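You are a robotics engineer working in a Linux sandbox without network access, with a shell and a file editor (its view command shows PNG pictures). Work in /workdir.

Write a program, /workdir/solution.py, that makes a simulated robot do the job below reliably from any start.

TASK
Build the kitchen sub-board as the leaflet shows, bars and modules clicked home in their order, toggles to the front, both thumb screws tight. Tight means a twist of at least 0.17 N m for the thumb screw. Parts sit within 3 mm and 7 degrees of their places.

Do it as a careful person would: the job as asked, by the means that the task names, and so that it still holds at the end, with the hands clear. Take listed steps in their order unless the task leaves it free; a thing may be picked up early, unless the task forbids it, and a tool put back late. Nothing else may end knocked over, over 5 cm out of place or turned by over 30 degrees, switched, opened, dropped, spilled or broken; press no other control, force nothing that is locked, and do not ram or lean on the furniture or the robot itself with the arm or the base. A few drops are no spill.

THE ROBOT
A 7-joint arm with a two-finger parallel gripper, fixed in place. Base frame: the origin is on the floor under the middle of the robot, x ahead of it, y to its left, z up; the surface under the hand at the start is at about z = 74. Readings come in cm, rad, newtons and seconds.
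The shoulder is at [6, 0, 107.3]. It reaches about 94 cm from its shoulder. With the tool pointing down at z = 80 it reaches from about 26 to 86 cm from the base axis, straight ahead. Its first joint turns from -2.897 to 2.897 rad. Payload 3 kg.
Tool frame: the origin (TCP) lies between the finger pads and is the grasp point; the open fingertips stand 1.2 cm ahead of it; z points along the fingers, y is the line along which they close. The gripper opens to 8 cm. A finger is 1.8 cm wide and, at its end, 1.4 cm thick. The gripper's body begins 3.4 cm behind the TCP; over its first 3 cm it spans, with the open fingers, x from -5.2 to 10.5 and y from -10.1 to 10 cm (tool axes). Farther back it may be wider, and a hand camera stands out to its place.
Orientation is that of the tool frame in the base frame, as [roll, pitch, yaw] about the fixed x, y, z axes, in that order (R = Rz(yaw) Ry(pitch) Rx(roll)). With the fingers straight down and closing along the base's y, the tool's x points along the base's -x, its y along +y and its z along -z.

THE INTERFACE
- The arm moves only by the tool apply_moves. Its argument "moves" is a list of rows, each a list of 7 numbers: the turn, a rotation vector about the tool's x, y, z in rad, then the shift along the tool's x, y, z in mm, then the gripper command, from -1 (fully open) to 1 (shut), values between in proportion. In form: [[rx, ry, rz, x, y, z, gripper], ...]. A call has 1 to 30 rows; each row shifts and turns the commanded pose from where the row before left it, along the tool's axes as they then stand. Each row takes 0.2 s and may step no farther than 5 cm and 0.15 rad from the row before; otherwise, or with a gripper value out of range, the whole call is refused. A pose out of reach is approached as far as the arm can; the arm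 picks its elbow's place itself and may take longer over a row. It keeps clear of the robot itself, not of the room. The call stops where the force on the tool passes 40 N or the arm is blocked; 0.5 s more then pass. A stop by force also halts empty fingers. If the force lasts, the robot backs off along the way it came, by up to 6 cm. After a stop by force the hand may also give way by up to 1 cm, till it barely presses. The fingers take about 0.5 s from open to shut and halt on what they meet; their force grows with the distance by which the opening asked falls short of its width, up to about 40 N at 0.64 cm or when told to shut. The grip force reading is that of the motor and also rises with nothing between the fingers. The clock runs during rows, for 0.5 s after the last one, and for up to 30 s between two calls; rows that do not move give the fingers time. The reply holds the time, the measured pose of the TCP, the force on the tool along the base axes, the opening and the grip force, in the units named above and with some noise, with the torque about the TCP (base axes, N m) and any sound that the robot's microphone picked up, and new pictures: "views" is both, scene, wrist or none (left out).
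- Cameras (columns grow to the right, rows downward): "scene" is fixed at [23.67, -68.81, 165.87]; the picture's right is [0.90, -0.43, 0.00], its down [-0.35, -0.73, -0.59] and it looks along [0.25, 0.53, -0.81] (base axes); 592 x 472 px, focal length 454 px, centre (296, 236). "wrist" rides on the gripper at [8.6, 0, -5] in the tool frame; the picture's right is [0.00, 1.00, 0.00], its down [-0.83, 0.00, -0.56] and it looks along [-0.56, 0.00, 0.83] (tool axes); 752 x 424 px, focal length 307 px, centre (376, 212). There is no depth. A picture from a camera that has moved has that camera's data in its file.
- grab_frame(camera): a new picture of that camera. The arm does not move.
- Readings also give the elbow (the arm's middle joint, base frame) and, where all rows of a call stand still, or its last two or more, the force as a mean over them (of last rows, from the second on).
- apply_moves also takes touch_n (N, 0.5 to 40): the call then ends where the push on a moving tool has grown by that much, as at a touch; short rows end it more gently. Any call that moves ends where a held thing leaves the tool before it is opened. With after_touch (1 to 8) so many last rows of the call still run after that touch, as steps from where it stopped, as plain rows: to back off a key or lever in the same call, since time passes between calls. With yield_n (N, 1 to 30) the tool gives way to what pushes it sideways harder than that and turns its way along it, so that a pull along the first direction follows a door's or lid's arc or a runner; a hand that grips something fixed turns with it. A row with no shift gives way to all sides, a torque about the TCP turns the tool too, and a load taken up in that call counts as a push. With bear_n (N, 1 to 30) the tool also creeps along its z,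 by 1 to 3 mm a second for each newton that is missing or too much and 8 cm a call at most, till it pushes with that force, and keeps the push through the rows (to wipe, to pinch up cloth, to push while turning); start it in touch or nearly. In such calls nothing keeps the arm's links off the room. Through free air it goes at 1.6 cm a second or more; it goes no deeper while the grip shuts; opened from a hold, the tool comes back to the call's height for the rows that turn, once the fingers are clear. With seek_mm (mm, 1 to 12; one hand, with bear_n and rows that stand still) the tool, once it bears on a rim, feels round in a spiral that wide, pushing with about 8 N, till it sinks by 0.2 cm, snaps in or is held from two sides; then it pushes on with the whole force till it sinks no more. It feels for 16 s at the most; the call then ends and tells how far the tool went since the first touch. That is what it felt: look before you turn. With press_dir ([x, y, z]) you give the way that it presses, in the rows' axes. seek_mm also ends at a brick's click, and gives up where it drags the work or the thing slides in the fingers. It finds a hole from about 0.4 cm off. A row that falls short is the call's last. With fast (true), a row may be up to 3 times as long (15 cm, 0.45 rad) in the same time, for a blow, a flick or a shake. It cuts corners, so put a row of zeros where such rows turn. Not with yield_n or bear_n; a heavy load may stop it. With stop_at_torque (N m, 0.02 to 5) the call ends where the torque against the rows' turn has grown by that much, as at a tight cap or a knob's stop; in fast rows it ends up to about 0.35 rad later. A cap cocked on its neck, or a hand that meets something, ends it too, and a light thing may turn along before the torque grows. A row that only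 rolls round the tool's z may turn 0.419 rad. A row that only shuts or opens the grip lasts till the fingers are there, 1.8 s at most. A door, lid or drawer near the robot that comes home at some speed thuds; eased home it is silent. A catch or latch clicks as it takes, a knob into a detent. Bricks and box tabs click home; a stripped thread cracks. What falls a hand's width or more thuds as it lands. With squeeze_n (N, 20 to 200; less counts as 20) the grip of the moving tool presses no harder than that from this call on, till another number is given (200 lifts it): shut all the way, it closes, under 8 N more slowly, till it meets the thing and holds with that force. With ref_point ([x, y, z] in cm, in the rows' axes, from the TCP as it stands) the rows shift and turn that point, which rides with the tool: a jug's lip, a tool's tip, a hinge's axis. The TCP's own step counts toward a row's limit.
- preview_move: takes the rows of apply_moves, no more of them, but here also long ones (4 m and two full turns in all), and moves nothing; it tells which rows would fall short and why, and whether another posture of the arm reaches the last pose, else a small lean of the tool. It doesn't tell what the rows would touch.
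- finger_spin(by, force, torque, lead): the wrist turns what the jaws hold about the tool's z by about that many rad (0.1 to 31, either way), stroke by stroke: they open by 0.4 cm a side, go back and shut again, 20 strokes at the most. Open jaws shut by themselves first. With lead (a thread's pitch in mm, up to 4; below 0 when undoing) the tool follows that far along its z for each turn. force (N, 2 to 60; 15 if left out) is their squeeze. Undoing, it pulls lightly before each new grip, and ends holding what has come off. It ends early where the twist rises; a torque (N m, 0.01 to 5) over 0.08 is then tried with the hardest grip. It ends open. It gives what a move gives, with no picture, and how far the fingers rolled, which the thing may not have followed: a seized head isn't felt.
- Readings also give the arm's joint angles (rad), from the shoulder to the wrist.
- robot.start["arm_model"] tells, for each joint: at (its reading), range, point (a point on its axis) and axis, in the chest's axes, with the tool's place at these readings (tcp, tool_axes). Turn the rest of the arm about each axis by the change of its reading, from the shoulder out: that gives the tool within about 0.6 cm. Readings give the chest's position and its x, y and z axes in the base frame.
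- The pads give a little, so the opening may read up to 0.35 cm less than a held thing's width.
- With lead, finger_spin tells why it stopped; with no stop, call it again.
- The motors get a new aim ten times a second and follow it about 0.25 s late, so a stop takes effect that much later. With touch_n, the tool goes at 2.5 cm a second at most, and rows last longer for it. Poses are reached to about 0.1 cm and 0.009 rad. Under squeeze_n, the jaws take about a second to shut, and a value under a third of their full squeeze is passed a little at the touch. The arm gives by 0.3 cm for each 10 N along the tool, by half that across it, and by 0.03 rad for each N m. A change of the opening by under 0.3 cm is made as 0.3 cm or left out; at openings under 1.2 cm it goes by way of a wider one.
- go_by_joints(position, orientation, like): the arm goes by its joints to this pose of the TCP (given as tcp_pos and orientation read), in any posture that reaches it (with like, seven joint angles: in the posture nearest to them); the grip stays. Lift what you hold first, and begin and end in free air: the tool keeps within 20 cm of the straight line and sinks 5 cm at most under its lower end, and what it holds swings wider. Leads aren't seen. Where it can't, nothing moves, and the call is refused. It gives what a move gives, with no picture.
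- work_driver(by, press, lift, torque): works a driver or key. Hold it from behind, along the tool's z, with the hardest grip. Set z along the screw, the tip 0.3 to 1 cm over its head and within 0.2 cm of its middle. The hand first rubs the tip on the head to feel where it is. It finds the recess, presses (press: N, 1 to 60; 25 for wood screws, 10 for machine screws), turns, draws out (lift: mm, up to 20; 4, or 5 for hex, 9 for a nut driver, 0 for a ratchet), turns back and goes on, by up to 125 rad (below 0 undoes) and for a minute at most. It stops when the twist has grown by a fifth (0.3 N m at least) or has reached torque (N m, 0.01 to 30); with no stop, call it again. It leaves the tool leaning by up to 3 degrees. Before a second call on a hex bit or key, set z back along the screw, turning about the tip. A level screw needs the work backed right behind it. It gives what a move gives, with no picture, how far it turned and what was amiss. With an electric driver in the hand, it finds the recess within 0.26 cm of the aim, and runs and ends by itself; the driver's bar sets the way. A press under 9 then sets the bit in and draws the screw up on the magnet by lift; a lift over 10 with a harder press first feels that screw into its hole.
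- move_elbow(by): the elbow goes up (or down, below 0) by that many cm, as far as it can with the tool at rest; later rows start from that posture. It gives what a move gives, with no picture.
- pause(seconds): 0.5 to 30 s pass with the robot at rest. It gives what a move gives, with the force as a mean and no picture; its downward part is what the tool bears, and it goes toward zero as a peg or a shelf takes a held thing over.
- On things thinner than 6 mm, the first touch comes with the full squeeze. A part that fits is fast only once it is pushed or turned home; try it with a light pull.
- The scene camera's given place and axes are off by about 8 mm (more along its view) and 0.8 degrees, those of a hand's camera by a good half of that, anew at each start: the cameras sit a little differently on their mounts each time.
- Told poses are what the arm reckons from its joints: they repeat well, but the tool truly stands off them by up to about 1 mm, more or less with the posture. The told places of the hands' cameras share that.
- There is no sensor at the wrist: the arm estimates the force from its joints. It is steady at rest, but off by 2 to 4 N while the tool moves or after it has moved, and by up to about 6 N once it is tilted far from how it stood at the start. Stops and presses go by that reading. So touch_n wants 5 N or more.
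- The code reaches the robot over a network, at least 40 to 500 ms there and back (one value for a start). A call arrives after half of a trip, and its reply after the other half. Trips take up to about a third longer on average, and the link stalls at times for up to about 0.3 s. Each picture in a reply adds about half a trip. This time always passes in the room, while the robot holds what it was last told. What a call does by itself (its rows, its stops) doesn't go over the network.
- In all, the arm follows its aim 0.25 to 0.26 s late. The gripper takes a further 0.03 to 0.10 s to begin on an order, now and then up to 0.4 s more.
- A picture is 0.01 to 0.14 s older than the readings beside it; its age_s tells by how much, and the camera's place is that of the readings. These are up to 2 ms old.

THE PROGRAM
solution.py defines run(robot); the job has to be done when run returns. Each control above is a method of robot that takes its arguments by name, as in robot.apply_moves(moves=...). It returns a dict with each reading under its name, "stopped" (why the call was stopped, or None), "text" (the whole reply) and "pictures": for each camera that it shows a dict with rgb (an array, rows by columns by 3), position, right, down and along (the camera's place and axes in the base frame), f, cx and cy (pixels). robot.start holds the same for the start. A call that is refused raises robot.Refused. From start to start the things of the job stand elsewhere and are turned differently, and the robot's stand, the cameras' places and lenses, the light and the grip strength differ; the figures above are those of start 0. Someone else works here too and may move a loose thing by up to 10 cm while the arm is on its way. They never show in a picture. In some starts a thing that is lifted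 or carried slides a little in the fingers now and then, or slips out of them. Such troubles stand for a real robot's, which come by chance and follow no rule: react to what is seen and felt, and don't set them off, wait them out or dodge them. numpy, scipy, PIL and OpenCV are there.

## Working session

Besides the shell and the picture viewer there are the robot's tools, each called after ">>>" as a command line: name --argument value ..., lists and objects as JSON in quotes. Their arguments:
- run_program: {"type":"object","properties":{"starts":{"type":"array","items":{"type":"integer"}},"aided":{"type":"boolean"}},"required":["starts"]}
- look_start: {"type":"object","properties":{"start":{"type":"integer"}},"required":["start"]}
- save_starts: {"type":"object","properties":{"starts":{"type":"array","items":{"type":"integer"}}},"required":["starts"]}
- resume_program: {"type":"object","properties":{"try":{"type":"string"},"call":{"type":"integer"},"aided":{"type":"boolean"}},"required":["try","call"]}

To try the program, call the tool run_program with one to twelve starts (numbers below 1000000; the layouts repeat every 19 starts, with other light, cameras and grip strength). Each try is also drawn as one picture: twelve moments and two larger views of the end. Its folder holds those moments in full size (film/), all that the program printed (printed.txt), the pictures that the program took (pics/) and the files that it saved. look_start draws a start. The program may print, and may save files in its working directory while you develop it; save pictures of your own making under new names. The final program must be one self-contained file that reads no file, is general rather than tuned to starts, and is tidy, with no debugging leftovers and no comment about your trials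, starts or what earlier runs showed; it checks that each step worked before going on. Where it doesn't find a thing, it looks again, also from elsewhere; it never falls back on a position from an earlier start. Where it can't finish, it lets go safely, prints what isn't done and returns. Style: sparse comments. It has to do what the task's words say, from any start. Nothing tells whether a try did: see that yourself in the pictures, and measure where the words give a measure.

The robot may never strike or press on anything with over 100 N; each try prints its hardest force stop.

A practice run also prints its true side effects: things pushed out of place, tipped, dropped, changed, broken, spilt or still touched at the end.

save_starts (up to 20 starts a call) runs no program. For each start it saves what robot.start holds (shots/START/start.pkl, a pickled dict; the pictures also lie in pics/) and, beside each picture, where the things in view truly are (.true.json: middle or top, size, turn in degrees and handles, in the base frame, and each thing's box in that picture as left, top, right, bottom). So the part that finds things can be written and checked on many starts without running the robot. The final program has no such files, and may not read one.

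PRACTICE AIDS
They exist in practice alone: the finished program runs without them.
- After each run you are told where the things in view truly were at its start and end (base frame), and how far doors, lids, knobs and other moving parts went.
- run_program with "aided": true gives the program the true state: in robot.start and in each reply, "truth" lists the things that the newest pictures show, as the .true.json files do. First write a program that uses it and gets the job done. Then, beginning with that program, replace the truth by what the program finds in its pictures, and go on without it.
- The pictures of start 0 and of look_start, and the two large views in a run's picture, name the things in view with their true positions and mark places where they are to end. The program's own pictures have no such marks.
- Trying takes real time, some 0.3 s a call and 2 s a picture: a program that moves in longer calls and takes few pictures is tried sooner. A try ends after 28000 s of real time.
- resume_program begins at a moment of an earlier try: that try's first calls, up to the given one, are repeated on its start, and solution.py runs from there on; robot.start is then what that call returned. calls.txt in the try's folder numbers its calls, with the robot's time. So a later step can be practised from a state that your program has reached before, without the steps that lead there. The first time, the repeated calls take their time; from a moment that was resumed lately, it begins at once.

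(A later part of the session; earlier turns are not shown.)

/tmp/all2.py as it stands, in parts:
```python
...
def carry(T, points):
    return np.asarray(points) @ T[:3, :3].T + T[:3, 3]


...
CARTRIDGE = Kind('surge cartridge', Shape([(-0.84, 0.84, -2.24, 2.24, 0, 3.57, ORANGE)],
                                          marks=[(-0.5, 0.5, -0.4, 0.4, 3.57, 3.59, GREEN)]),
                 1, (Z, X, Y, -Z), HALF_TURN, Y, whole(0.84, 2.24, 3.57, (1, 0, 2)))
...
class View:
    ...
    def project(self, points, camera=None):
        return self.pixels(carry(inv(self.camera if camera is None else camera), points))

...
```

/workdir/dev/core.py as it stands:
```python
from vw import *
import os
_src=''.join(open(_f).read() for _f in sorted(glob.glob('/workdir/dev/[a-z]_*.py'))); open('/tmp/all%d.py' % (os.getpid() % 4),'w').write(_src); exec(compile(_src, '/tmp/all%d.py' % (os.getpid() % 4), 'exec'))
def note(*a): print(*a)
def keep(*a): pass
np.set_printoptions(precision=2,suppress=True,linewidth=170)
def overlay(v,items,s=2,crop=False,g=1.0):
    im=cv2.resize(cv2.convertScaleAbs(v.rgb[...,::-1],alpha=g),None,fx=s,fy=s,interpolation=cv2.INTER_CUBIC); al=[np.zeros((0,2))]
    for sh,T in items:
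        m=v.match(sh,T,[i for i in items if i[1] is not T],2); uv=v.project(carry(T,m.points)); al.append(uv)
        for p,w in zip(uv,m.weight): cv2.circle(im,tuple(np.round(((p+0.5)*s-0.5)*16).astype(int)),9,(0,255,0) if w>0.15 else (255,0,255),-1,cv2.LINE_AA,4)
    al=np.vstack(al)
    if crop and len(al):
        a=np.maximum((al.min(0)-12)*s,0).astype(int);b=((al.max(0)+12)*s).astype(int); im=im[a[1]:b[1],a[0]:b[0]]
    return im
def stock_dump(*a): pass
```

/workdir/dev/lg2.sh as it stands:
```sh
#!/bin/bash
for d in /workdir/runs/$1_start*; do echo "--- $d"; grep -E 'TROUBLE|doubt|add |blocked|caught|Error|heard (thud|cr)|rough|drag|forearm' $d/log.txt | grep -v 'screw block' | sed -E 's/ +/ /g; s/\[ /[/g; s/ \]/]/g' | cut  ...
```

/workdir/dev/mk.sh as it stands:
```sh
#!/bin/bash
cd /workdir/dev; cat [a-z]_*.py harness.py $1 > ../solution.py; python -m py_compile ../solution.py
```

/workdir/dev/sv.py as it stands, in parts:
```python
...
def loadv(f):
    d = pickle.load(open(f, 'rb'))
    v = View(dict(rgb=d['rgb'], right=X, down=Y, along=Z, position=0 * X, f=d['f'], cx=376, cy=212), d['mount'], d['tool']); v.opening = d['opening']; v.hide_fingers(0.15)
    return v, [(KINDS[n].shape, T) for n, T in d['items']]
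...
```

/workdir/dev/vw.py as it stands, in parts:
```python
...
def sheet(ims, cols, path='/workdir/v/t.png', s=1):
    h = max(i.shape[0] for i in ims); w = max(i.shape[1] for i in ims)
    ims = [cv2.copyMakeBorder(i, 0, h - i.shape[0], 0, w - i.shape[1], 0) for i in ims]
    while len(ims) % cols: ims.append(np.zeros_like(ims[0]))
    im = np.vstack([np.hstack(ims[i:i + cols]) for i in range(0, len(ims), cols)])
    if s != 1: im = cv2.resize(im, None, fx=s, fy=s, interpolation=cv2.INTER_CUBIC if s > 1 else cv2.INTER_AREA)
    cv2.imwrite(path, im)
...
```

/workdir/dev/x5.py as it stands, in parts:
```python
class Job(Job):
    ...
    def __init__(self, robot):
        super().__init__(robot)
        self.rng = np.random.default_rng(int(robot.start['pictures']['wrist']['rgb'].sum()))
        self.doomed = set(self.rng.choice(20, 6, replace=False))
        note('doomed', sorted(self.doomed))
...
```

>>> run_program --starts '[54,55,56,57,58]' --aided false

```text
start 54: the program ran to its end; ended at 2134 s after 888 calls; force stops 0; side effects: none; picture: runs/029_start54/film.png
truly, at the start (base frame, cm): cable grommet middle [39.5, 23.3, 75.2], turned -107.0 degrees; cable grommet middle [64.6, 43.2, 75.2], turned -2.0 degrees; cable grommet middle [58.0, 21.0, 75.2], turned 42.0 degrees; cable grommet middle [62.6, 4.2, 75.2], turned 41.0 degrees; board cover middle [83.8, 24.7, 75.9], turned 42.0 degrees; ten amp breaker middle [34.8, 54.6, 77.7], turned -33.0 degrees; twenty amp breaker middle [36.4, 64.5, 77.7], turned -39.0 degrees; sixteen amp breaker middle [28.0, 62.0, 77.7], turned -42.0 degrees; thirty-two amp breaker middle [33.7, 75.8, 77.7], turned -28.0 degrees; blank module middle [25.9, 77.1, 77.3], turned -13.0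 degrees; sixteen amp breaker middle [18.2, 78.2, 77.7], turned -43.0 degrees; twenty amp breaker middle [24.8, 42.0, 77.7], turned -35.0 degrees; main switch module middle [24.1, 51.9, 77.7], turned -41.0 degrees; safety switch module middle [14.1, 62.8, 75.8], turned -110.0 degrees; surge arrester carrier middle [43.7, 61.6, 74.9], turned -59.0 degrees; surge cartridge middle [31.4, 31.5, 74.9], turned 21.0 degrees
truly, at the end (base frame, cm): cable grommet middle [35.3, 36.0, 76.9], turned 135.0 degrees; cable grommet middle [43.1, 28.2, 76.9], turned -45.0 degrees; board cover middle [44.9, 37.9, 80.1], turned 135.0 degrees; ten amp breaker middle [50.6, 32.1, 79.6], turned -45.0 degrees; twenty amp breaker middle [48.1, 34.7, 79.6], turned -45.0 degrees; sixteen amp breaker middle [46.8, 35.9, 79.6], turned -45.0 degrees; thirty-two amp breaker middle [44.3, 38.5, 79.6], turned -45.0 degrees; blank module middle [51.9, 30.8, 79.2], turned -45.0 degrees; sixteen amp breaker middle [49.3, 33.4, 79.6], turned -45.0 degrees; twenty amp breaker middle [45.5, 37.2, 79.6], turned -45.0 degrees; main switch module middle [38.5, 44.2, 79.6], turned -45.0 degrees; safety switch module middle [41.1, 41.7, 79.6], turned -45.0 degrees; surge cartridge middle [43.0, 39.7, 80.7], turned -45.0 degrees; thumb screw middle [57.8, 33.7, 80.8], turned -30.0 degrees; thumb screw middle [32.0, 41.9, 80.8], turned -132.0 degrees; leaflet middle [65.7, 64.9, 87.3], turned -39.0 degrees
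The sub-board is built.
888 real 1161s cpu 148s 660 MB

start 55: the program ran to its end; ended at 2194 s after 840 calls; force stops 1, the hardest at 40 N; side effects: none; picture: runs/029_start55/film.png
truly, at the start (base frame, cm): cable grommet middle [70.2, -2.9, 75.2], turned -135.0 degrees; cable grommet middle [48.7, 8.3, 75.2], turned 56.0 degrees; cable grommet middle [61.1, 36.0, 75.2], turned 120.0 degrees; cable grommet middle [64.9, 2.8, 75.2], turned -91.0 degrees; board cover middle [76.2, 16.3, 75.9], turned 132.0 degrees; ten amp breaker middle [31.3, 52.0, 77.7], turned -51.0 degrees; twenty amp breaker middle [37.7, 59.8, 77.7], turned -26.0 degrees; sixteen amp breaker middle [24.9, 53.4, 77.7], turned -30.0 degrees; thirty-two amp breaker middle [32.1, 65.0, 77.7], turned -72.0 degrees; blank module middle [21.5, 69.4, 77.3], turned -73.0 degrees; sixteen amp breaker middle [11.3, 72.4, 77.7], turned -72.0 degrees; twenty amp breaker middle [22.9, 30.1, 77.7], turned -32.0 degrees; main switch module middle [13.4, 42.4, 77.7], turned -52.0 degrees; safety switch module middle [9.7, 54.3, 77.7], turned -72.0 degrees; surge arrester carrier middle [1.9, 66.6, 74.9], turned 116.0 degrees; surge cartridge middle [52.3, 49.7, 74.9], turned -147.0 degrees
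truly, at the end (base frame, cm): cable grommet middle [31.7, 32.5, 76.9], turned 135.0 degrees; cable grommet middle [39.5, 24.7, 76.9], turned -45.0 degrees; board cover middle [41.4, 34.3, 80.1], turned -45.0 degrees; ten amp breaker middle [47.1, 28.6, 79.6], turned -45.0 degrees; twenty amp breaker middle [44.5, 31.1, 79.6], turned -45.0 degrees; sixteen amp breaker middle [43.3, 32.4, 79.6], turned -45.0 degrees; thirty-two amp breaker middle [40.7, 34.9, 79.6], turned -45.0 degrees; blank module middle [48.4, 27.3, 79.2], turned -45.0 degrees; sixteen amp breaker middle [45.8, 29.8, 79.6], turned -45.0 degrees; twenty amp breaker middle [42.0, 33.7, 79.6], turned -45.0 degrees; main switch module middle [35.0, 40.7, 79.6], turned -45.0 degrees; safety switch module middle [37.5, 38.1, 79.6], turned -45.0 degrees; surge cartridge middle [39.5, 36.2, 80.7], turned -45.0 degrees; thumb screw middle [54.2, 30.2, 80.8], turned -81.0 degrees; thumb screw middle [28.5, 38.4, 80.8], turned -99.0 degrees; leaflet middle [72.6, 52.8, 87.3], turned -45.0 degrees
The sub-board is built.
840 real 1150s cpu 122s 431 MB

start 56: the program ran to its end; ended at 1940 s after 806 calls; force stops 0; side effects: none; picture: runs/029_start56/film.png
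truly, at the start (base frame, cm): cable grommet middle [37.6, 19.1, 75.2], turned -122.0 degrees; cable grommet middle [60.6, -1.1, 75.2], turned 40.0 degrees; cable grommet middle [36.5, 12.3, 75.2], turned 147.0 degrees; cable grommet middle [39.8, 6.9, 75.2], turned -77.0 degrees; board cover middle [72.9, 7.5, 75.9], turned 130.0 degrees; ten amp breaker middle [39.7, 50.3, 77.7], turned -60.0 degrees; twenty amp breaker middle [35.4, 53.6, 77.7], turned -39.0 degrees; sixteen amp breaker middle [31.1, 55.6, 77.7], turned -51.0 degrees; thirty-two amp breaker middle [22.5, 57.6, 77.7], turned -48.0 degrees; blank module middle [36.5, 71.1, 74.9], turned 89.0 degrees; sixteen amp breaker middle [21.1, 73.9, 77.7], turned -63.0 degrees; twenty amp breaker middle [22.7, 37.6, 77.7], turned -85.0 degrees; main switch module middle [21.0, 48.0, 77.7], turned -62.0 degrees; safety switch module middle [12.4, 52.2, 77.7], turned -17.0 degrees; surge arrester carrier middle [19.5, 27.5, 74.9], turned -126.0 degrees; surge cartridge middle [9.6, 71.9, 74.9], turned 7.0 degrees
truly, at the end (base frame, cm): cable grommet middle [35.3, 28.9, 76.9], turned 135.0 degrees; cable grommet middle [43.0, 21.1, 76.9], turned 135.0 degrees; board cover middle [44.9, 30.8, 80.1], turned -45.0 degrees; ten amp breaker middle [50.6, 25.0, 79.6], turned -44.0 degrees; twenty amp breaker middle [48.1, 27.6, 79.6], turned -45.0 degrees; sixteen amp breaker middle [46.8, 28.9, 79.6], turned -45.0 degrees; thirty-two amp breaker middle [44.3, 31.4, 79.6], turned -45.0 degrees; blank module middle [51.9, 23.8, 79.2], turned -45.0 degrees; sixteen amp breaker middle [49.4, 26.3, 79.6], turned -45.0 degrees; twenty amp breaker middle [45.5, 30.1, 79.6], turned -45.0 degrees; main switch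 module middle [38.5, 37.1, 79.6], turned -45.0 degrees; safety switch module middle [41.1, 34.6, 79.6], turned -45.0 degrees; surge cartridge middle [43.0, 32.6, 80.7], turned 135.0 degrees; thumb screw middle [32.0, 34.9, 80.8], turned -155.0 degrees; thumb screw middle [57.8, 26.7, 80.8], turned 124.0 degrees; leaflet middle [66.7, 50.0, 87.3], turned -39.0 degrees
The sub-board is built.
806 real 1053s cpu 119s 583 MB

start 57: the program ran to its end; ended at 1722 s after 708 calls; force stops 1, the hardest at 40 N; side effects: none; picture: runs/029_start57/film.png
truly, at the start (base frame, cm): cable grommet middle [42.9, -13.9, 75.2], turned 99.0 degrees; cable grommet middle [36.4, -13.1, 75.2], turned 98.0 degrees; cable grommet middle [41.1, -49.1, 75.2], turned -131.0 degrees; cable grommet middle [33.3, -20.1, 75.2], turned 97.0 degrees; board cover middle [57.9, -42.5, 75.9], turned -99.0 degrees; ten amp breaker middle [61.0, 8.9, 77.7], turned -98.0 degrees; twenty amp breaker middle [59.0, 15.4, 77.7], turned -95.0 degrees; sixteen amp breaker middle [59.8, 20.0, 77.7], turned -93.0 degrees; thirty-two amp breaker middle [69.6, 20.0, 77.7], turned -111.0 degrees; blank module middle [56.2, 29.4, 74.9], turned 93.0 degrees; sixteen amp breaker middle [62.6, 37.8, 77.7], turned -59.0 degrees; twenty amp breaker middle [48.5, 10.1, 77.7], turned -79.0 degrees; main switch module middle [44.7, 15.3, 77.7], turned -87.0 degrees; safety switch module middle [46.1, 22.8, 77.7], turned -89.0 degrees; surge arrester carrier middle [36.9, -2.0, 74.9], turned 95.0 degrees; surge cartridge middle [75.2, 8.2, 74.9], turned -48.0 degrees
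truly, at the end (base frame, cm): cable grommet middle [45.3, -4.5, 76.9], turned -90.0 degrees; cable grommet middle [45.4, -15.5, 76.9], turned 90.0 degrees; board cover middle [53.5, -10.0, 80.1], turned -90.0 degrees; ten amp breaker middle [53.5, -18.1, 79.6], turned -90.0 degrees; twenty amp breaker middle [53.5, -14.5, 79.6], turned -90.0 degrees; sixteen amp breaker middle [53.5, -12.7, 79.6], turned -90.0 degrees; thirty-two amp breaker middle [53.5, -9.1, 79.6], turned -90.0 degrees; blank module middle [53.5, -19.9, 79.2], turned -90.0 degrees; sixteen amp breaker middle [53.5, -16.3, 79.6], turned -90.0 degrees; twenty amp breaker middle [53.5, -10.9, 79.6], turned -90.0 degrees; main switch module middle [53.5, -1.0, 79.6], turned -90.0 degrees; safety switch module middle [53.5, -4.6, 79.6], turned -90.0 degrees; surge cartridge middle [53.5, -7.4, 80.7], turned 90.0 degrees; thumb screw middle [59.7, -22.0, 80.8], turned 0.0 degrees; thumb screw middle [47.3, 2.0, 80.8], turned 112.0 degrees; leaflet middle [83.2, -20.8, 87.3], turned -80.0 degrees
The sub-board is built.
708 real 926s cpu 105s 439 MB

start 58: the program ran to its end; ended at 1964 s after 802 calls; force stops 1, the hardest at 40 N; side effects: none; picture: runs/029_start58/film.png
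truly, at the start (base frame, cm): cable grommet middle [34.0, 24.4, 75.2], turned -37.0 degrees; cable grommet middle [47.7, 6.6, 75.2], turned 110.0 degrees; cable grommet middle [29.5, 27.2, 75.2], turned -1.0 degrees; cable grommet middle [61.0, -0.3, 75.2], turned -163.0 degrees; board cover middle [76.4, 17.0, 75.9], turned 50.0 degrees; ten amp breaker middle [38.0, 63.7, 77.7], turned -76.0 degrees; twenty amp breaker middle [26.3, 62.3, 77.7], turned -53.0 degrees; sixteen amp breaker middle [35.0, 68.9, 77.7], turned -52.0 degrees; thirty-two amp breaker middle [28.6, 75.9, 77.7], turned -64.0 degrees; blank module middle [18.1, 75.7, 77.3], turned -68.0 degrees; sixteen amp breaker middle [12.3, 80.0, 77.7], turned -37.0 degrees; twenty amp breaker middle [17.2, 47.0, 77.7], turned -40.0 degrees; main switch module middle [16.9, 54.1, 77.7], turned -44.0 degrees; safety switch module middle [13.8, 61.7, 75.8], turned -41.0 degrees; surge arrester carrier middle [-3.4, 64.3, 74.9], turned 124.0 degrees; surge cartridge middle [27.8, 34.3, 74.9], turned 45.0 degrees
truly, at the end (base frame, cm): cable grommet middle [31.7, 39.5, 76.9], turned -45.0 degrees; cable grommet middle [39.5, 31.7, 76.9], turned 135.0 degrees; board cover middle [41.3, 41.4, 80.1], turned 135.0 degrees; ten amp breaker middle [47.1, 35.6, 79.6], turned -45.0 degrees; twenty amp breaker middle [44.5, 38.2, 79.6], turned -45.0 degrees; sixteen amp breaker middle [43.3, 39.5, 79.6], turned -45.0 degrees; thirty-two amp breaker middle [40.7, 42.0, 79.6], turned -45.0 degrees; blank module middle [48.4, 34.4, 79.2], turned -45.0 degrees; sixteen amp breaker middle [45.8, 36.9, 79.6], turned -45.0 degrees; twenty amp breaker middle [42.0, 40.7, 79.6], turned -45.0 degrees; main switch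 module middle [35.0, 47.7, 79.6], turned -45.0 degrees; safety switch module middle [37.5, 45.2, 79.6], turned -45.0 degrees; surge cartridge middle [39.5, 43.3, 80.7], turned -45.0 degrees; thumb screw middle [54.2, 37.3, 80.8], turned 149.0 degrees; thumb screw middle [28.5, 45.5, 80.8], turned 152.0 degrees; leaflet middle [65.3, 65.8, 87.3], turned -38.0 degrees
The sub-board is built.
802 real 1123s cpu 150s 641 MB
```

```bash
cd /workdir/dev; ./lg2.sh 029; grep -h 'check\|spin' ../runs/029_start5*/log.txt | sed -E 's/ +/ /g' | cut -c1-220 | head -30
```

```text
--- /workdir/runs/029_start54
124 TROUBLE the grommet has slid in the fingers [54.44 39.77 81.33] t=294
126 heard thud
126 TROUBLE it slipped out of the fingers [65.61 4.77 88.14] t=304
138 add grommet 0.45 [46.58 4.01 75.43] [1. 0. -0.]
138 add grommet 0.47 [46.57 4.06 75.42] [1. -0.02 -0.01]
410 TROUBLE it slipped out of the fingers [60.39 9.28 89.29] t=881
423 add surge carrier 0.66 [57.42 14.14 74.87] [1. -0. 0.]
437 TROUBLE it slipped out of the fingers [61.54 13.5 86.77] t=952
449 add surge carrier 0.69 [57.73 14.49 74.87] [1. 0. 0.]
525 TROUBLE it slipped out of the fingers [56.74 8.69 86.58] t=1143
538 add surge cartridge 0.63 [56.92 2.8 74.84] [-1. -0. -0.]
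--- /workdir/runs/029_start55
169 heard thud
169 TROUBLE it slipped out of the fingers [57.26 4.7 89.15] t=436
181 add neutral bar 0.78 [55.69 15.94 74.69] [0. 1. 0.]
448 TROUBLE the surge cartridge has slid in the fingers [40.11 35.37 87.58] t=1064
609 heard thud
609 TROUBLE it slipped out of the fingers [37.4 52.93 91.3] t=1376
621 add 16 A breaker 0.70 [31.37 54.07 77.68] [0. 0. 1.]
683 heard thud
683 TROUBLE it slipped out of the fingers [36.04 57.57 90.98] t=1531
695 add blank module 0.81 [34.99 58. 74.87] [-1. 0. -0.]
--- /workdir/runs/029_start56
282 TROUBLE it slipped out of the fingers [5.94 62.5 77.84] t=599
295 add surge carrier 0.79 [2.65 60.38 74.87] [1. 0. 0.]
412 TROUBLE the 32 A breaker has slid in the fingers [44.88 30.64 90.39] t=868
443 TROUBLE it slipped out of the fingers [2.47 60. 93.64] t=934
454 add 32 A breaker 0.76 [-1.22 58.89 77.69] [-0. -0. 1.]
772 add thumb screw 0.64 [9.14 57.08 75.22] [1. -0. 0.]
--- /workdir/runs/029_start57
--- /workdir/runs/029_start58
51 TROUBLE it slipped out of the fingers [31.99 39.24 86.69] t=149
65 add grommet 0.67 [36.83 40.15 76.91] [-0.64 -0.77 0.05]
225 heard thud
225 TROUBLE it slipped out of the fingers [54.88 31.74 87.9] t=536
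237 add neutral bar 0.56 [52.55 28.39 75.18] [-0. 0. 1.]
504 TROUBLE it slipped out of the fingers [17.61 46.65 81.84] t=1085
516 add 20 A breaker 0.78 [17.3 46.99 77.68] [-0. -0. 1.]
524 TROUBLE it slipped out of the fingers [17.44 46.85 91.52] t=1128
536 add 20 A breaker 0.76 [19.28 49.26 77.69] [0. -0. 1.]
675 TROUBLE it slipped out of the fingers [18.38 75.27 90.63] t=1389
687 add blank module 0.73 [14.71 73.55 77.29] [-0. -0. 1.]
852 spin 19.55 [ 0.8 0.16 -1.58] 
853 spin 15.71 [ 0.7 -0.14 -2.58] 
854 spin 2.44 [ 1.4 -0.84 -2.78] the twist at the wrist rose to the torque asked for
855 check 0.04 the twist at the wrist rose to the torque asked for
882 spin 19.72 [ 0.47 -1.16 -2.47] 
883 spin 15.71 [ 0.37 -1.86 -4.77] 
884 spin 3.40 [ 0.37 -1.46 -6.07] the twist at the wrist rose to the torque asked for
885 check 0.04 the twist at the wrist rose to the torque asked for
802 spin 19.37 [ 0.37 -0.56 -0.31] 
803 spin 15.71 [ 0.27 -0.96 -1.01] 
804 spin 2.44 [ 0.07 -0.66 -1.11] the twist at the wrist rose to the torque asked for
805 check 0.02 the twist at the wrist rose to the torque asked for
834 spin 19.90 [ 0.46 -0.23 -0.78] 
835 spin 15.71 [ 0.66 -0.03 -0.78] 
836 spin 2.36 [ 0.16 -0.13 -0.18] the twist at the wrist rose to the torque asked for
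837 check 0.02 the twist at the wrist rose to the torque asked for
739 spin 19.55 [-0.27 -0.4 -1.88] 
740 spin 15.71 [-0.47 -1. -2.98] 
741 spin 4.10 [-0.37 -1. -3.18] the twist at the wrist rose to the torque asked for
742 check 0.04 the twist at the wrist rose to the torque asked for
800 spin 19.90 [ 0.39 0.02 -1.6 ] 
801 spin 15.71 [ 0.49 1.02 -3.4 ] 
802 spin 3.84 [ 0.09 0.42 -3.9 ] the twist at the wrist rose to the torque asked for
803 check 0.04 the twist at the wrist rose to the torque asked for
672 spin 19.72 [ 0.11 -0.2 -1.09] 
673 spin 15.71 [ 0.41 -0.3 -2.19] 
674 spin 2.36 [-0.19 -0.4 -1.69] the twist at the wrist rose to the torque asked for
675 check 0.04 the twist at the wrist rose to the torque asked for
702 spin 20.07 [-0.39 -0.2 -0.43] 
703 spin 15.71 [ 1.21 0. -1.13] 
```

View /workdir/runs/029_start56/film.png

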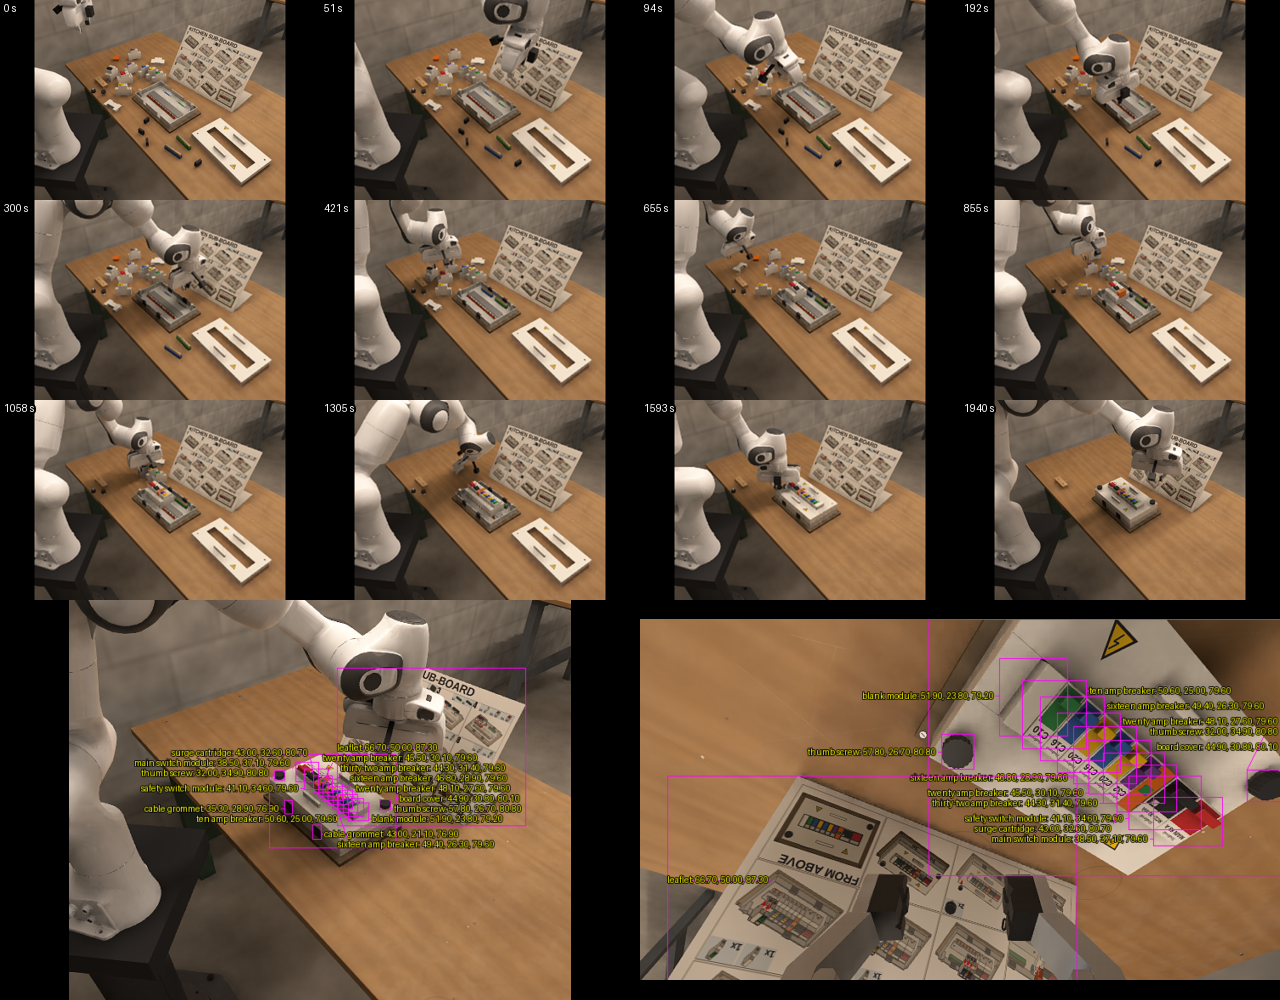

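```bash
cd /workdir/dev; export OMP_NUM_THREADS=1 OPENBLAS_NUM_THREADS=1; cat sv.py | head -30; cat > t21.py <<'EOF'
from sv import *
import re
ims = []
for r in ('029_start55', '029_start56', '029_start57', '029_start58'):
    for f in sorted(glob.glob('/workdir/runs/%s/v*_after.pkl' % r)) + sorted(glob.glob('/workdir/runs/%s/v*_grasp.pkl' % r)):
        v, items = loadv(f)
        if items[0][0] is CARTRIDGE.shape:
            uv = v.project(carry(items[0][1], CARTRIDGE.shape.corners)); c = (uv.min(0) + uv.max(0)) / 2; h = max((uv.max(0) - uv.min(0)).max() * 0.7, 30)
            M = np.array([[160 / h, 0, 160 - c[0] * 160 / h], [0, 160 / h, 160 - c[1] * 160 / h]])
            ims.append(lab(cv2.warpAffine(cv2.convertScaleAbs(v.rgb[..., ::-1], alpha=1.3), M, (320, 320), flags=cv2.INTER_CUBIC), r[-2:] + f[-15:-4]))
sheet(ims[:16], 4)
EOF
python t21.py; grep -n 'cartridge' ../runs/029_start5[5-8]/log.txt | sed -E 's/ +/ /g' | cut -c1-150
```

```text
from core import *
KINDS = {k.name: k for k in LOOSE + [BLOCK, CASE, LEAFLET]}
def loadv(f):
    d = pickle.load(open(f, 'rb'))
    v = View(dict(rgb=d['rgb'], right=X, down=Y, along=Z, position=0 * X, f=d['f'], cx=376, cy=212), d['mount'], d['tool']); v.opening = d['opening']; v.hide_fingers(0.15)
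    return v, [(KINDS[n].shape, T) for n, T in d['items']]
if __name__ == '__main__':
    # usage: run pattern[,pattern] [half-size px] [scale] [raw]
    fs = sorted(f for p in sys.argv[2].split(',') for f in glob.glob('/workdir/runs/%s*/v*%s*.pkl' % (sys.argv[1], p))); ims = []
    h = int(sys.argv[3]) if len(sys.argv) > 3 else 110; s = float(sys.argv[4]) if len(sys.argv) > 4 else 2
    for f in fs[:12]:
        v, items = loadv(f); im = overlay(v, [] if len(sys.argv) > 5 else items, s)
        u = np.clip(v.project(carry(items[0][1], items[0][0].middle)), (h, min(h, 212)), (752 - h, 424 - min(h, 212)))
        ims.append(lab(im[int((u[1] - min(h, 212)) * s):int((u[1] + min(h, 212)) * s), int((u[0] - h) * s):int((u[0] + h) * s)], os.path.basename(f)[1:-4] if len(fs) < 2 else f.split('/')[-2][4:] + ' ' + os.path.basename(f)[1:-4]))
    sheet(ims, min(len(ims), max(1, int(1400 / (2 * h * s)))))
../runs/029_start55/log.txt:166:398 == surge cartridge aside [0.75 0. 1.79] 4.48 [0.11] [52.39 49.56 74.8 ] t=945
../runs/029_start55/log.txt:172:415 == surge cartridge aside [0.99 0. 2.94] 4.48 [30.] [56.63 9.55 74.84] t=986
../runs/029_start55/log.txt:178:435 == surge cartridge final [0.5 0. 2.94] 4.48 [0.] [56.63 9.55 75.78] t=1036
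../runs/029_start55/log.txt:183:448 TROUBLE the surge cartridge has slid in the fingers [40.11 35.37 87.58] t=1064
../runs/029_start55/log.txt:186:469 == surge cartridge final [0.5 0. 2.94] 4.48 [0.] [56.63 9.55 75.78] t=1115
../runs/029_start55/log.txt:325:755 inspect surge cartridge 0.65 [ 1.49 -0.65 0.5 ]
../runs/029_start56/log.txt:154:356 == surge cartridge aside [-0.99 0. 2.94] 4.48 [29.97] [ 9.61 71.9 74.92] t=762
../runs/029_start56/log.txt:160:374 == surge cartridge final [0.5 0. 2.94] 4.48 [0.] [ 4.13 65.55 75.78] t=806
../runs/029_start56/log.txt:304:687 inspect surge cartridge 0.54 [ 0.03 -0.39 0.66]
../runs/029_start57/log.txt:161:372 == surge cartridge aside [-0.99 0. 2.94] 4.48 [30.] [75.24 8.1 74.86] t=790
../runs/029_start57/log.txt:169:392 == surge cartridge final [0.5 0. 2.94] 4.48 [0.] [44.52 38.56 75.78] t=833
../runs/029_start57/log.txt:291:622 inspect surge cartridge 0.48 [0.04 0.1 0.94]
../runs/029_start58/log.txt:171:410 == surge cartridge aside [0.99 0. 2.55] 4.48 [14.96] [27.79 34.28 74.87] t=911
../runs/029_start58/log.txt:177:426 == surge cartridge aside [1.49 0. 2.55] 4.48 [55.] [53.27 16.7 74.84] t=945
../runs/029_start58/log.txt:183:447 == surge cartridge final [0.5 0. 2.94] 4.48 [0.] [53.27 16.7 75.78] t=989
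../runs/029_start58/log.txt:318:723 inspect surge cartridge 0.52 [-0.48 -0.1 0.97]
```

View /workdir/v/t.png

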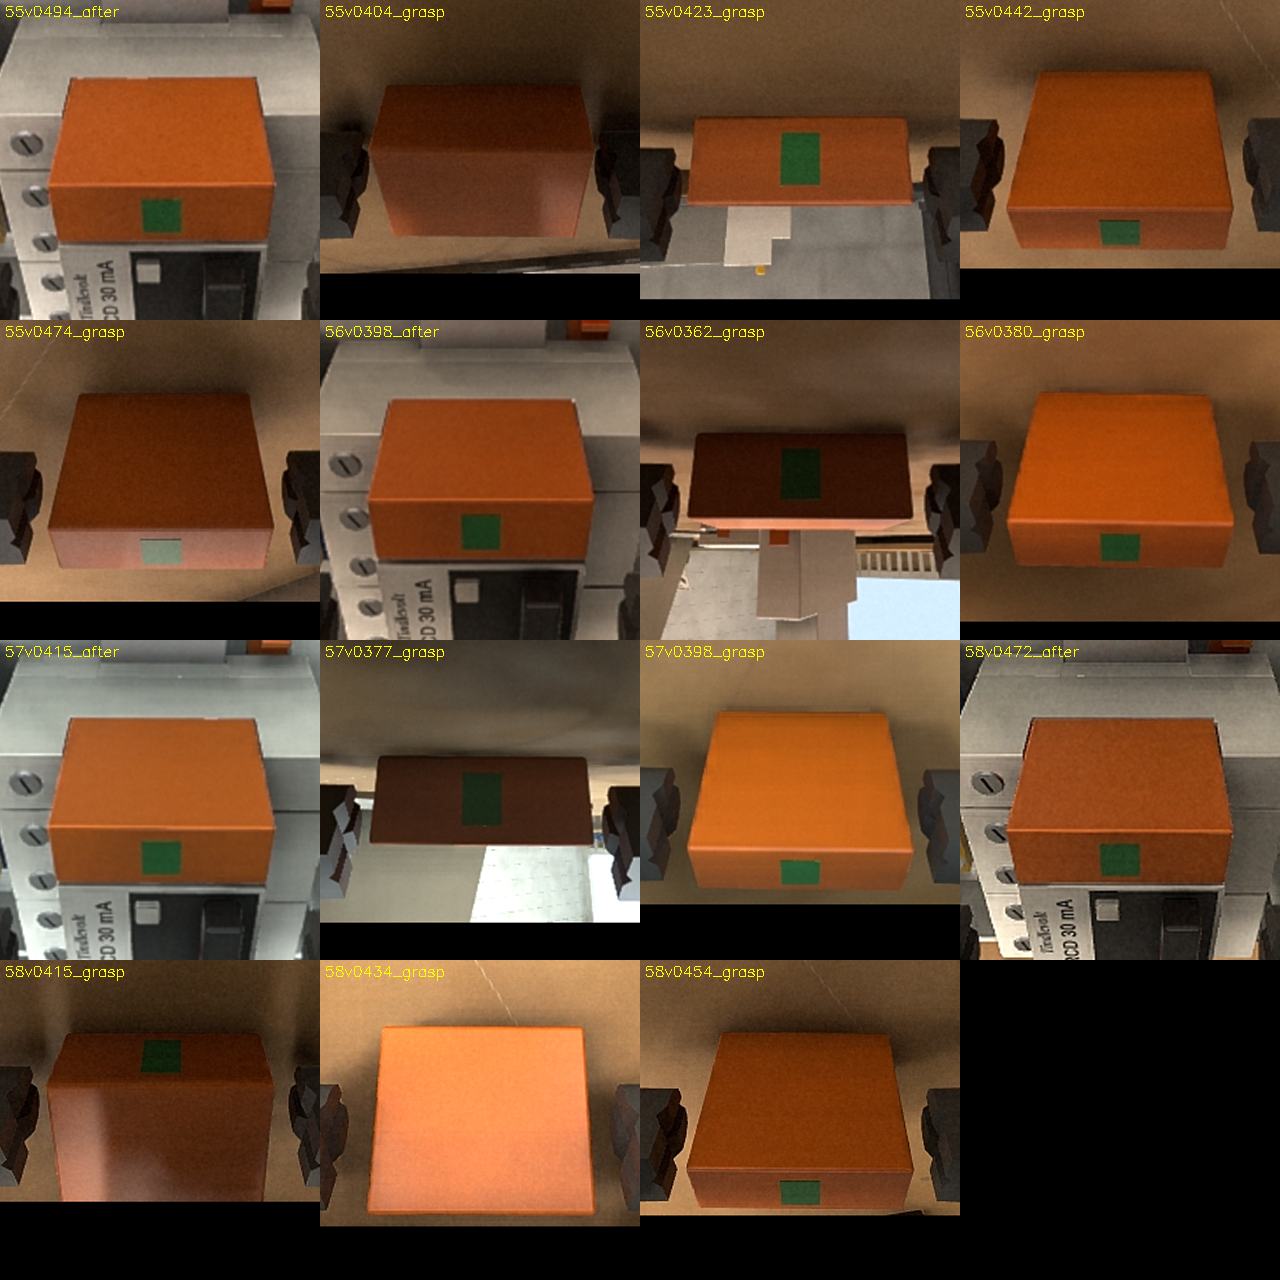

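```bash
cd /workdir/dev; grep -h 'DROPPED' ../runs/02[45]_start*/log.txt | sed -E 's/ +/ /g' | awk '{$1="";print}' | sed -E 's/\[.*//' | sort | uniq -c; echo; for f in ../runs/02[2-9]_start*/log.txt; do awk '/==/{cur=$0} /slipped out/{print cur}' $f; done | sed -E 's/^[0-9]+ == //; s/ \[.*//' | sort | uniq -c | sort -rn; echo; grep -h '==' ../runs/02[6-9]_start*/log.txt | wc -l; grep -c 'slipped out' ../runs/02[6-9]_start*/log.txt | cut -d/ -f3,4 | tr '\n' ' '; echo; grep -h 'TROUBLE' ../runs/02[6-9]_start*/log.txt | sed -E 's/^[0-9]+ TROUBLE //; s/ \[.*//' | sort | uniq -c | sort -rn
```

```text
      1  TROUBLE DROPPED 10 A breaker 
      2  TROUBLE DROPPED 16 A breaker 
      3  TROUBLE DROPPED 20 A breaker 
      1  TROUBLE DROPPED 32 A breaker 
      2  TROUBLE DROPPED blank module 
      2  TROUBLE DROPPED earth bar 
     10  TROUBLE DROPPED grommet 
      1  TROUBLE DROPPED main switch 
      1  TROUBLE DROPPED safety switch 
      1  TROUBLE DROPPED surge carrier 
      1  TROUBLE DROPPED surge cartridge 
      1  TROUBLE DROPPED thumb screw 

      7 grommet final
      6 surge cartridge aside
      6 20 A breaker final
      5 32 A breaker final
      4 surge carrier aside
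      4 16 A breaker final
      3 grommet aside
      3 blank module final
      2 surge cartridge final
      2 neutral bar final
      2 neutral bar aside
      2 earth bar aside
      2 cover final
      2 20 A breaker aside
      2 16 A breaker aside
      1 thumb screw rough
      1 surge carrier final
      1 main switch final
      1 earth bar final
      1 10 A breaker final

599
026_start33/log.txt:0 026_start35/log.txt:5 026_start36/log.txt:2 026_start37/log.txt:0 026_start46/log.txt:2 027_start39/log.txt:0 027_start40/log.txt:0 027_start42/log.txt:4 027_start43/log.txt:1 027_start44/log.txt:1 028_start45/log.txt:0 028_start47/log.txt:6 028_start48/log.txt:5 028_start50/log.txt:3 028_start53/log.txt:0 029_start54/log.txt:4 029_start55/log.txt:3 029_start56/log.txt:2 029_start57/log.txt:0 029_start58/log.txt:5 
     43 it slipped out of the fingers
      5 something is in the way
      2 the neutral bar does not come with the fingers
      1 the thumb screw has been moved
      1 the surge cartridge has slid in the fingers
      1 the surge carrier is not where it was
      1 the surge carrier does not come with the fingers
      1 the grommet is upside down
      1 the grommet has slid in the fingers
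      1 the grommet does not go in
      1 the blank module is not where it was
      1 the 32 A breaker has slid in the fingers
```

```bash
cd /workdir/dev; sed -e 's/self.doomed = set(self.rng.choice(20, 6, replace=False))/self.doomed = {17, 18, 19} | set(self.rng.choice(np.arange(10, 17), 2, replace=False))/' x5.py > x6.py; ./mk.sh x6.py; grep -n doomed x6.py | head -3; rm -f ../runs/02[2-7]_start*/stock*.pkl.bak
```

```text
6:        self.doomed = {17, 18, 19} | set(self.rng.choice(np.arange(10, 17), 2, replace=False))
7:        note('doomed', sorted(self.doomed))
10:        path = self.way(goal) if self.held and self.move.final and n in self.doomed else None
```

>>> run_program --starts '[59,60,61,62,63]' --aided false

```text
start 59: the program ran to its end; ended at 9777 s after 2985 calls; force stops 0; side effects: board screw1 on the floor; picture: runs/030_start59/film.png
truly, at the start (base frame, cm): cable grommet middle [70.4, 12.6, 75.2], turned -171.0 degrees; cable grommet middle [75.1, 0.0, 75.2], turned 165.0 degrees; cable grommet middle [33.8, 33.5, 75.2], turned 17.0 degrees; cable grommet middle [63.3, 48.0, 75.2], turned -13.0 degrees; board cover middle [82.4, 28.1, 75.9], turned 45.0 degrees; ten amp breaker middle [41.1, 59.9, 77.7], turned -44.0 degrees; twenty amp breaker middle [36.4, 62.4, 77.7], turned -46.0 degrees; sixteen amp breaker middle [34.2, 66.2, 77.7], turned -56.0 degrees; thirty-two amp breaker middle [32.7, 72.8, 77.7], turned -26.0 degrees; blank module middle [26.5, 77.1, 77.3], turned -45.0 degrees; sixteen amp breaker middle [20.2, 76.3, 77.7], turned -37.0 degrees; twenty amp breaker middle [32.9, 52.2, 77.7], turned -37.0 degrees; main switch module middle [21.0, 57.0, 77.7], turned -45.0 degrees; safety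 switch module middle [18.1, 64.8, 77.7], turned -64.0 degrees; surge arrester carrier middle [8.7, 74.9, 74.9], turned 99.0 degrees; surge cartridge middle [25.9, 45.3, 74.9], turned -165.0 degrees
truly, at the end (base frame, cm): cable grommet middle [58.1, 43.2, 76.9], turned -46.0 degrees; board cover middle [48.4, 41.4, 80.1], turned 135.0 degrees; twenty amp breaker middle [49.1, 40.7, 79.6], turned -45.0 degrees; thirty-two amp breaker middle [47.8, 42.0, 79.6], turned -45.0 degrees; blank module middle [55.4, 34.4, 79.2], turned -45.0 degrees; main switch module middle [42.1, 47.7, 79.6], turned -45.0 degrees; safety switch module middle [44.6, 45.2, 79.6], turned -45.0 degrees; surge cartridge middle [46.6, 43.2, 80.7], turned -45.0 degrees; thumb screw middle [35.6, 45.5, 80.8], turned 180.0 degrees
Stopped: the thumb screw is not in sight.
Not done: thumb screw.
2985 real 6316s cpu 2607s 714 MB

start 60: the program ran to its end; ended at 4803 s after 1158 calls; force stops 1, the hardest at 40 N; side effects: none; picture: runs/030_start60/film.png
truly, at the start (base frame, cm): cable grommet middle [37.6, 13.0, 75.2], turned 134.0 degrees; cable grommet middle [63.0, 3.3, 75.2], turned -180.0 degrees; cable grommet middle [67.9, -7.2, 75.2], turned -23.0 degrees; cable grommet middle [50.7, 0.5, 75.2], turned 40.0 degrees; board cover middle [79.3, 20.0, 75.9], turned -39.0 degrees; ten amp breaker middle [36.1, 55.9, 77.7], turned -52.0 degrees; twenty amp breaker middle [27.7, 55.2, 77.7], turned -50.0 degrees; sixteen amp breaker middle [28.1, 61.6, 77.7], turned -51.0 degrees; thirty-two amp breaker middle [19.1, 66.4, 77.7], turned -24.0 degrees; blank module middle [30.8, 76.5, 74.9], turned 79.0 degrees; sixteen amp breaker middle [17.1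, 77.5, 77.7], turned -40.0 degrees; twenty amp breaker middle [22.3, 42.8, 77.7], turned -48.0 degrees; main switch module middle [19.8, 48.8, 77.7], turned -54.0 degrees; safety switch module middle [10.9, 55.9, 75.8], turned 86.0 degrees; surge arrester carrier middle [3.4, 68.9, 74.9], turned 2.0 degrees; surge cartridge middle [11.9, 41.3, 74.9], turned -29.0 degrees
truly, at the end (base frame, cm): cable grommet middle [39.5, 24.7, 76.9], turned -45.0 degrees; board cover middle [41.3, 34.3, 80.1], turned -45.0 degrees; ten amp breaker middle [47.1, 28.6, 79.6], turned -45.0 degrees; twenty amp breaker middle [44.5, 31.1, 79.6], turned -45.0 degrees; sixteen amp breaker middle [43.3, 32.4, 79.6], turned -45.0 degrees; thirty-two amp breaker middle [40.7, 34.9, 79.6], turned -45.0 degrees; blank module middle [48.4, 27.3, 79.2], turned -45.0 degrees; sixteen amp breaker middle [45.8, 29.8, 79.6], turned -45.0 degrees; twenty amp breaker middle [42.0, 33.7, 79.6], turned -45.0 degrees; main switch module middle [35.0, 40.7, 79.6], turned -45.0 degrees; safety switch module middle [37.5, 38.1, 79.6], turned -45.0 degrees; surge cartridge middle [39.5, 36.2, 80.7], turned -45.0 degrees; thumb screw middle [54.2, 30.2, 80.8], turned -76.0 degrees; thumb screw middle [28.5, 38.4, 80.8], turned 176.0 degrees; leaflet middle [57.6, 60.6, 87.3], turned -38.0 degrees
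The sub-board is built.
1158 real 2535s cpu 264s 687 MB

start 61: the program ran to its end; ended at 4862 s after 1667 calls; force stops 0; side effects: board breaker3 on the floor; picture: runs/030_start61/film.png
truly, at the start (base frame, cm): cable grommet middle [65.9, 5.1, 75.2], turned 81.0 degrees; cable grommet middle [51.6, 9.8, 75.2], turned -173.0 degrees; cable grommet middle [37.5, 31.3, 75.2], turned -96.0 degrees; cable grommet middle [72.6, 2.9, 75.2], turned 133.0 degrees; board cover middle [79.7, 16.6, 75.9], turned 136.0 degrees; ten amp breaker middle [40.1, 58.4, 77.7], turned -52.0 degrees; twenty amp breaker middle [35.7, 62.6, 77.7], turned -38.0 degrees; sixteen amp breaker middle [32.9, 66.5, 77.7], turned -37.0 degrees; thirty-two amp breaker middle [27.9, 69.5, 77.7], turned -35.0 degrees; blank module middle [29.2, 79.8, 77.3], turned -32.0 degrees; sixteen amp breaker middle [14.9, 77.8, 77.7], turned -77.0 degrees; twenty amp breaker middle [29.4, 50.6, 77.7], turned -47.0 degrees; main switch module middle [28.0, 56.2, 77.7], turned -40.0 degrees; safety switch module middle [18.5, 60.9, 77.7], turned -53.0 degrees; surge arrester carrier middle [25.6, 41.2, 74.9], turned 38.0 degrees; surge cartridge middle [45.8, 72.0, 74.9], turned -29.0 degrees
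truly, at the end (base frame, cm): cable grommet middle [50.3, 51.0, 76.9], turned -45.0 degrees; cable grommet middle [46.6, 31.7, 76.9], turned -45.0 degrees; cable grommet middle [38.8, 39.5, 76.9], turned -45.0 degrees; cable grommet middle [58.1, 43.2, 76.9], turned 135.0 degrees; board cover middle [79.7, 16.6, 75.9], turned 136.0 degrees; ten amp breaker middle [40.1, 58.4, 77.7], turned -52.0 degrees; twenty amp breaker middle [49.1, 40.7, 79.6], turned -45.0 degrees; sixteen amp breaker middle [50.3, 39.5, 79.6], turned -45.0 degrees; thirty-two amp breaker middle [47.8, 42.0, 79.6], turned -45.0 degrees; blank module middle [29.2, 79.8, 77.3], turned -32.0 degrees; sixteen amp breaker middle [14.9, 77.8, 77.7], turned -77.0 degrees; twenty amp breaker middle [5.3, 27.0, 0.9], turned -155.0 degrees; main switch module middle [42.1, 47.7, 79.6], turned -45.0 degrees; safety switch module middle [44.6, 45.2, 79.6], turned -45.0 degrees; surge arrester carrier middle [46.5, 43.3, 78.1], turned -45.0 degrees; surge cartridge middle [46.6, 43.2, 80.7], turned -45.0 degrees
Stopped: the 20 A breaker cannot be taken.
Not done: 20 A breaker, 16 A breaker, 10 A breaker, blank module, cover, thumb screw, thumb screw.
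1667 real 2897s cpu 995s 448 MB

start 62: the program ran to its end; ended at 2294 s after 859 calls; force stops 1, the hardest at 40 N; side effects: none; picture: runs/030_start62/film.png
truly, at the start (base frame, cm): cable grommet middle [49.8, -0.7, 75.2], turned 17.0 degrees; cable grommet middle [30.8, 26.1, 75.2], turned 159.0 degrees; cable grommet middle [30.9, 16.1, 75.2], turned -116.0 degrees; cable grommet middle [49.9, 25.2, 75.2], turned -129.0 degrees; board cover middle [72.1, 24.2, 75.9], turned 148.0 degrees; ten amp breaker middle [26.7, 61.7, 77.7], turned -54.0 degrees; twenty amp breaker middle [18.4, 59.7, 77.7], turned -42.0 degrees; sixteen amp breaker middle [9.6, 61.9, 77.7], turned -13.0 degrees; thirty-two amp breaker middle [24.4, 69.3, 77.7], turned -61.0 degrees; blank module middle [13.9, 74.4, 74.9], turned -60.0 degrees; sixteen amp breaker middle [6.8, 81.8, 77.7], turned -54.0 degrees; twenty amp breaker middle [16.2, 50.8, 77.7], turned -46.0 degrees; main switch module middle [11.4, 39.9, 77.7], turned -44.0 degrees; safety switch module middle [6.0, 44.9, 77.7], turned -53.0 degrees; surge arrester carrier middle [-10.5, 69.0, 74.9], turned -21.0 degrees; surge cartridge middle [19.9, 30.7, 74.9], turned -3.0 degrees
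truly, at the end (base frame, cm): cable grommet middle [24.7, 39.5, 76.9], turned -45.0 degrees; cable grommet middle [44.0, 43.3, 76.9], turned -45.0 degrees; cable grommet middle [32.4, 31.7, 76.9], turned 135.0 degrees; board cover middle [34.2, 41.4, 80.1], turned 135.0 degrees; ten amp breaker middle [40.0, 35.6, 79.6], turned -45.0 degrees; twenty amp breaker middle [37.5, 38.2, 79.6], turned -45.0 degrees; sixteen amp breaker middle [36.2, 39.5, 79.6], turned -45.0 degrees; thirty-two amp breaker middle [33.7, 42.0, 79.6], turned -45.0 degrees; blank module middle [41.3, 34.4, 79.2], turned -45.0 degrees; sixteen amp breaker middle [38.7, 36.9, 79.6], turned -45.0 degrees; twenty amp breaker middle [34.9, 40.7, 79.6], turned -45.0 degrees; main switch module middle [27.9, 47.7, 79.6], turned -45.0 degrees; safety switch module middle [30.5, 45.2, 79.6], turned -45.0 degrees; surge cartridge middle [32.4, 43.2, 80.7], turned -45.0 degrees; thumb screw middle [47.2, 37.3, 80.8], turned 145.0 degrees; thumb screw middle [21.4, 45.5, 80.8], turned 40.0 degrees
The sub-board is built.
859 real 1340s cpu 178s 672 MB

start 63: the program ran to its end; ended at 2514 s after 971 calls; force stops 1, the hardest at 40 N; side effects: none; picture: runs/030_start63/film.png
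truly, at the start (base frame, cm): cable grommet middle [35.7, 21.5, 75.2], turned -160.0 degrees; cable grommet middle [66.0, 7.2, 75.2], turned 62.0 degrees; cable grommet middle [58.0, 1.1, 75.2], turned 70.0 degrees; cable grommet middle [62.7, -3.6, 75.2], turned -117.0 degrees; board cover middle [75.5, 22.7, 75.9], turned -60.0 degrees; ten amp breaker middle [35.8, 53.9, 77.7], turned -45.0 degrees; twenty amp breaker middle [33.6, 59.5, 77.7], turned -60.0 degrees; sixteen amp breaker middle [30.5, 64.7, 77.7], turned -44.0 degrees; thirty-two amp breaker middle [32.1, 75.3, 77.7], turned -50.0 degrees; blank module middle [24.1, 67.1, 77.3], turned -50.0 degrees; sixteen amp breaker middle [14.6, 72.7, 77.7], turned -77.0 degrees; twenty amp breaker middle [26.9, 48.1, 77.7], turned -45.0 degrees; main switch module middle [23.0, 55.6, 77.7], turned -49.0 degrees; safety switch module middle [17.6, 58.8, 77.7], turned -53.0 degrees; surge arrester carrier middle [24.6, 35.8, 74.9], turned -112.0 degrees; surge cartridge middle [16.7, 44.4, 74.9], turned -179.0 degrees
truly, at the end (base frame, cm): cable grommet middle [35.3, 36.0, 76.9], turned -45.0 degrees; cable grommet middle [46.8, 47.5, 76.9], turned 135.0 degrees; cable grommet middle [43.1, 28.2, 76.9], turned 135.0 degrees; board cover middle [44.9, 37.9, 80.1], turned -45.0 degrees; ten amp breaker middle [50.6, 32.1, 79.6], turned -45.0 degrees; twenty amp breaker middle [48.1, 34.7, 79.6], turned -45.0 degrees; sixteen amp breaker middle [46.8, 35.9, 79.6], turned -45.0 degrees; thirty-two amp breaker middle [44.3, 38.5, 79.6], turned -45.0 degrees; sixteen amp breaker middle [49.3, 33.4, 79.6], turned -45.0 degrees; twenty amp breaker middle [45.5, 37.2, 79.6], turned -45.0 degrees; main switch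 module middle [38.5, 44.2, 79.6], turned -45.0 degrees; safety switch module middle [41.1, 41.7, 79.6], turned -45.0 degrees; surge cartridge middle [43.0, 39.7, 80.7], turned -45.0 degrees; thumb screw middle [32.0, 41.9, 80.8], turned -116.0 degrees; thumb screw middle [36.5, 82.1, 75.3], turned -102.0 degrees; leaflet middle [59.1, 62.0, 87.3], turned -39.0 degrees
Stopped: the thumb screw cannot be taken.
Not done: thumb screw.
971 real 1493s cpu 302s 695 MB
```

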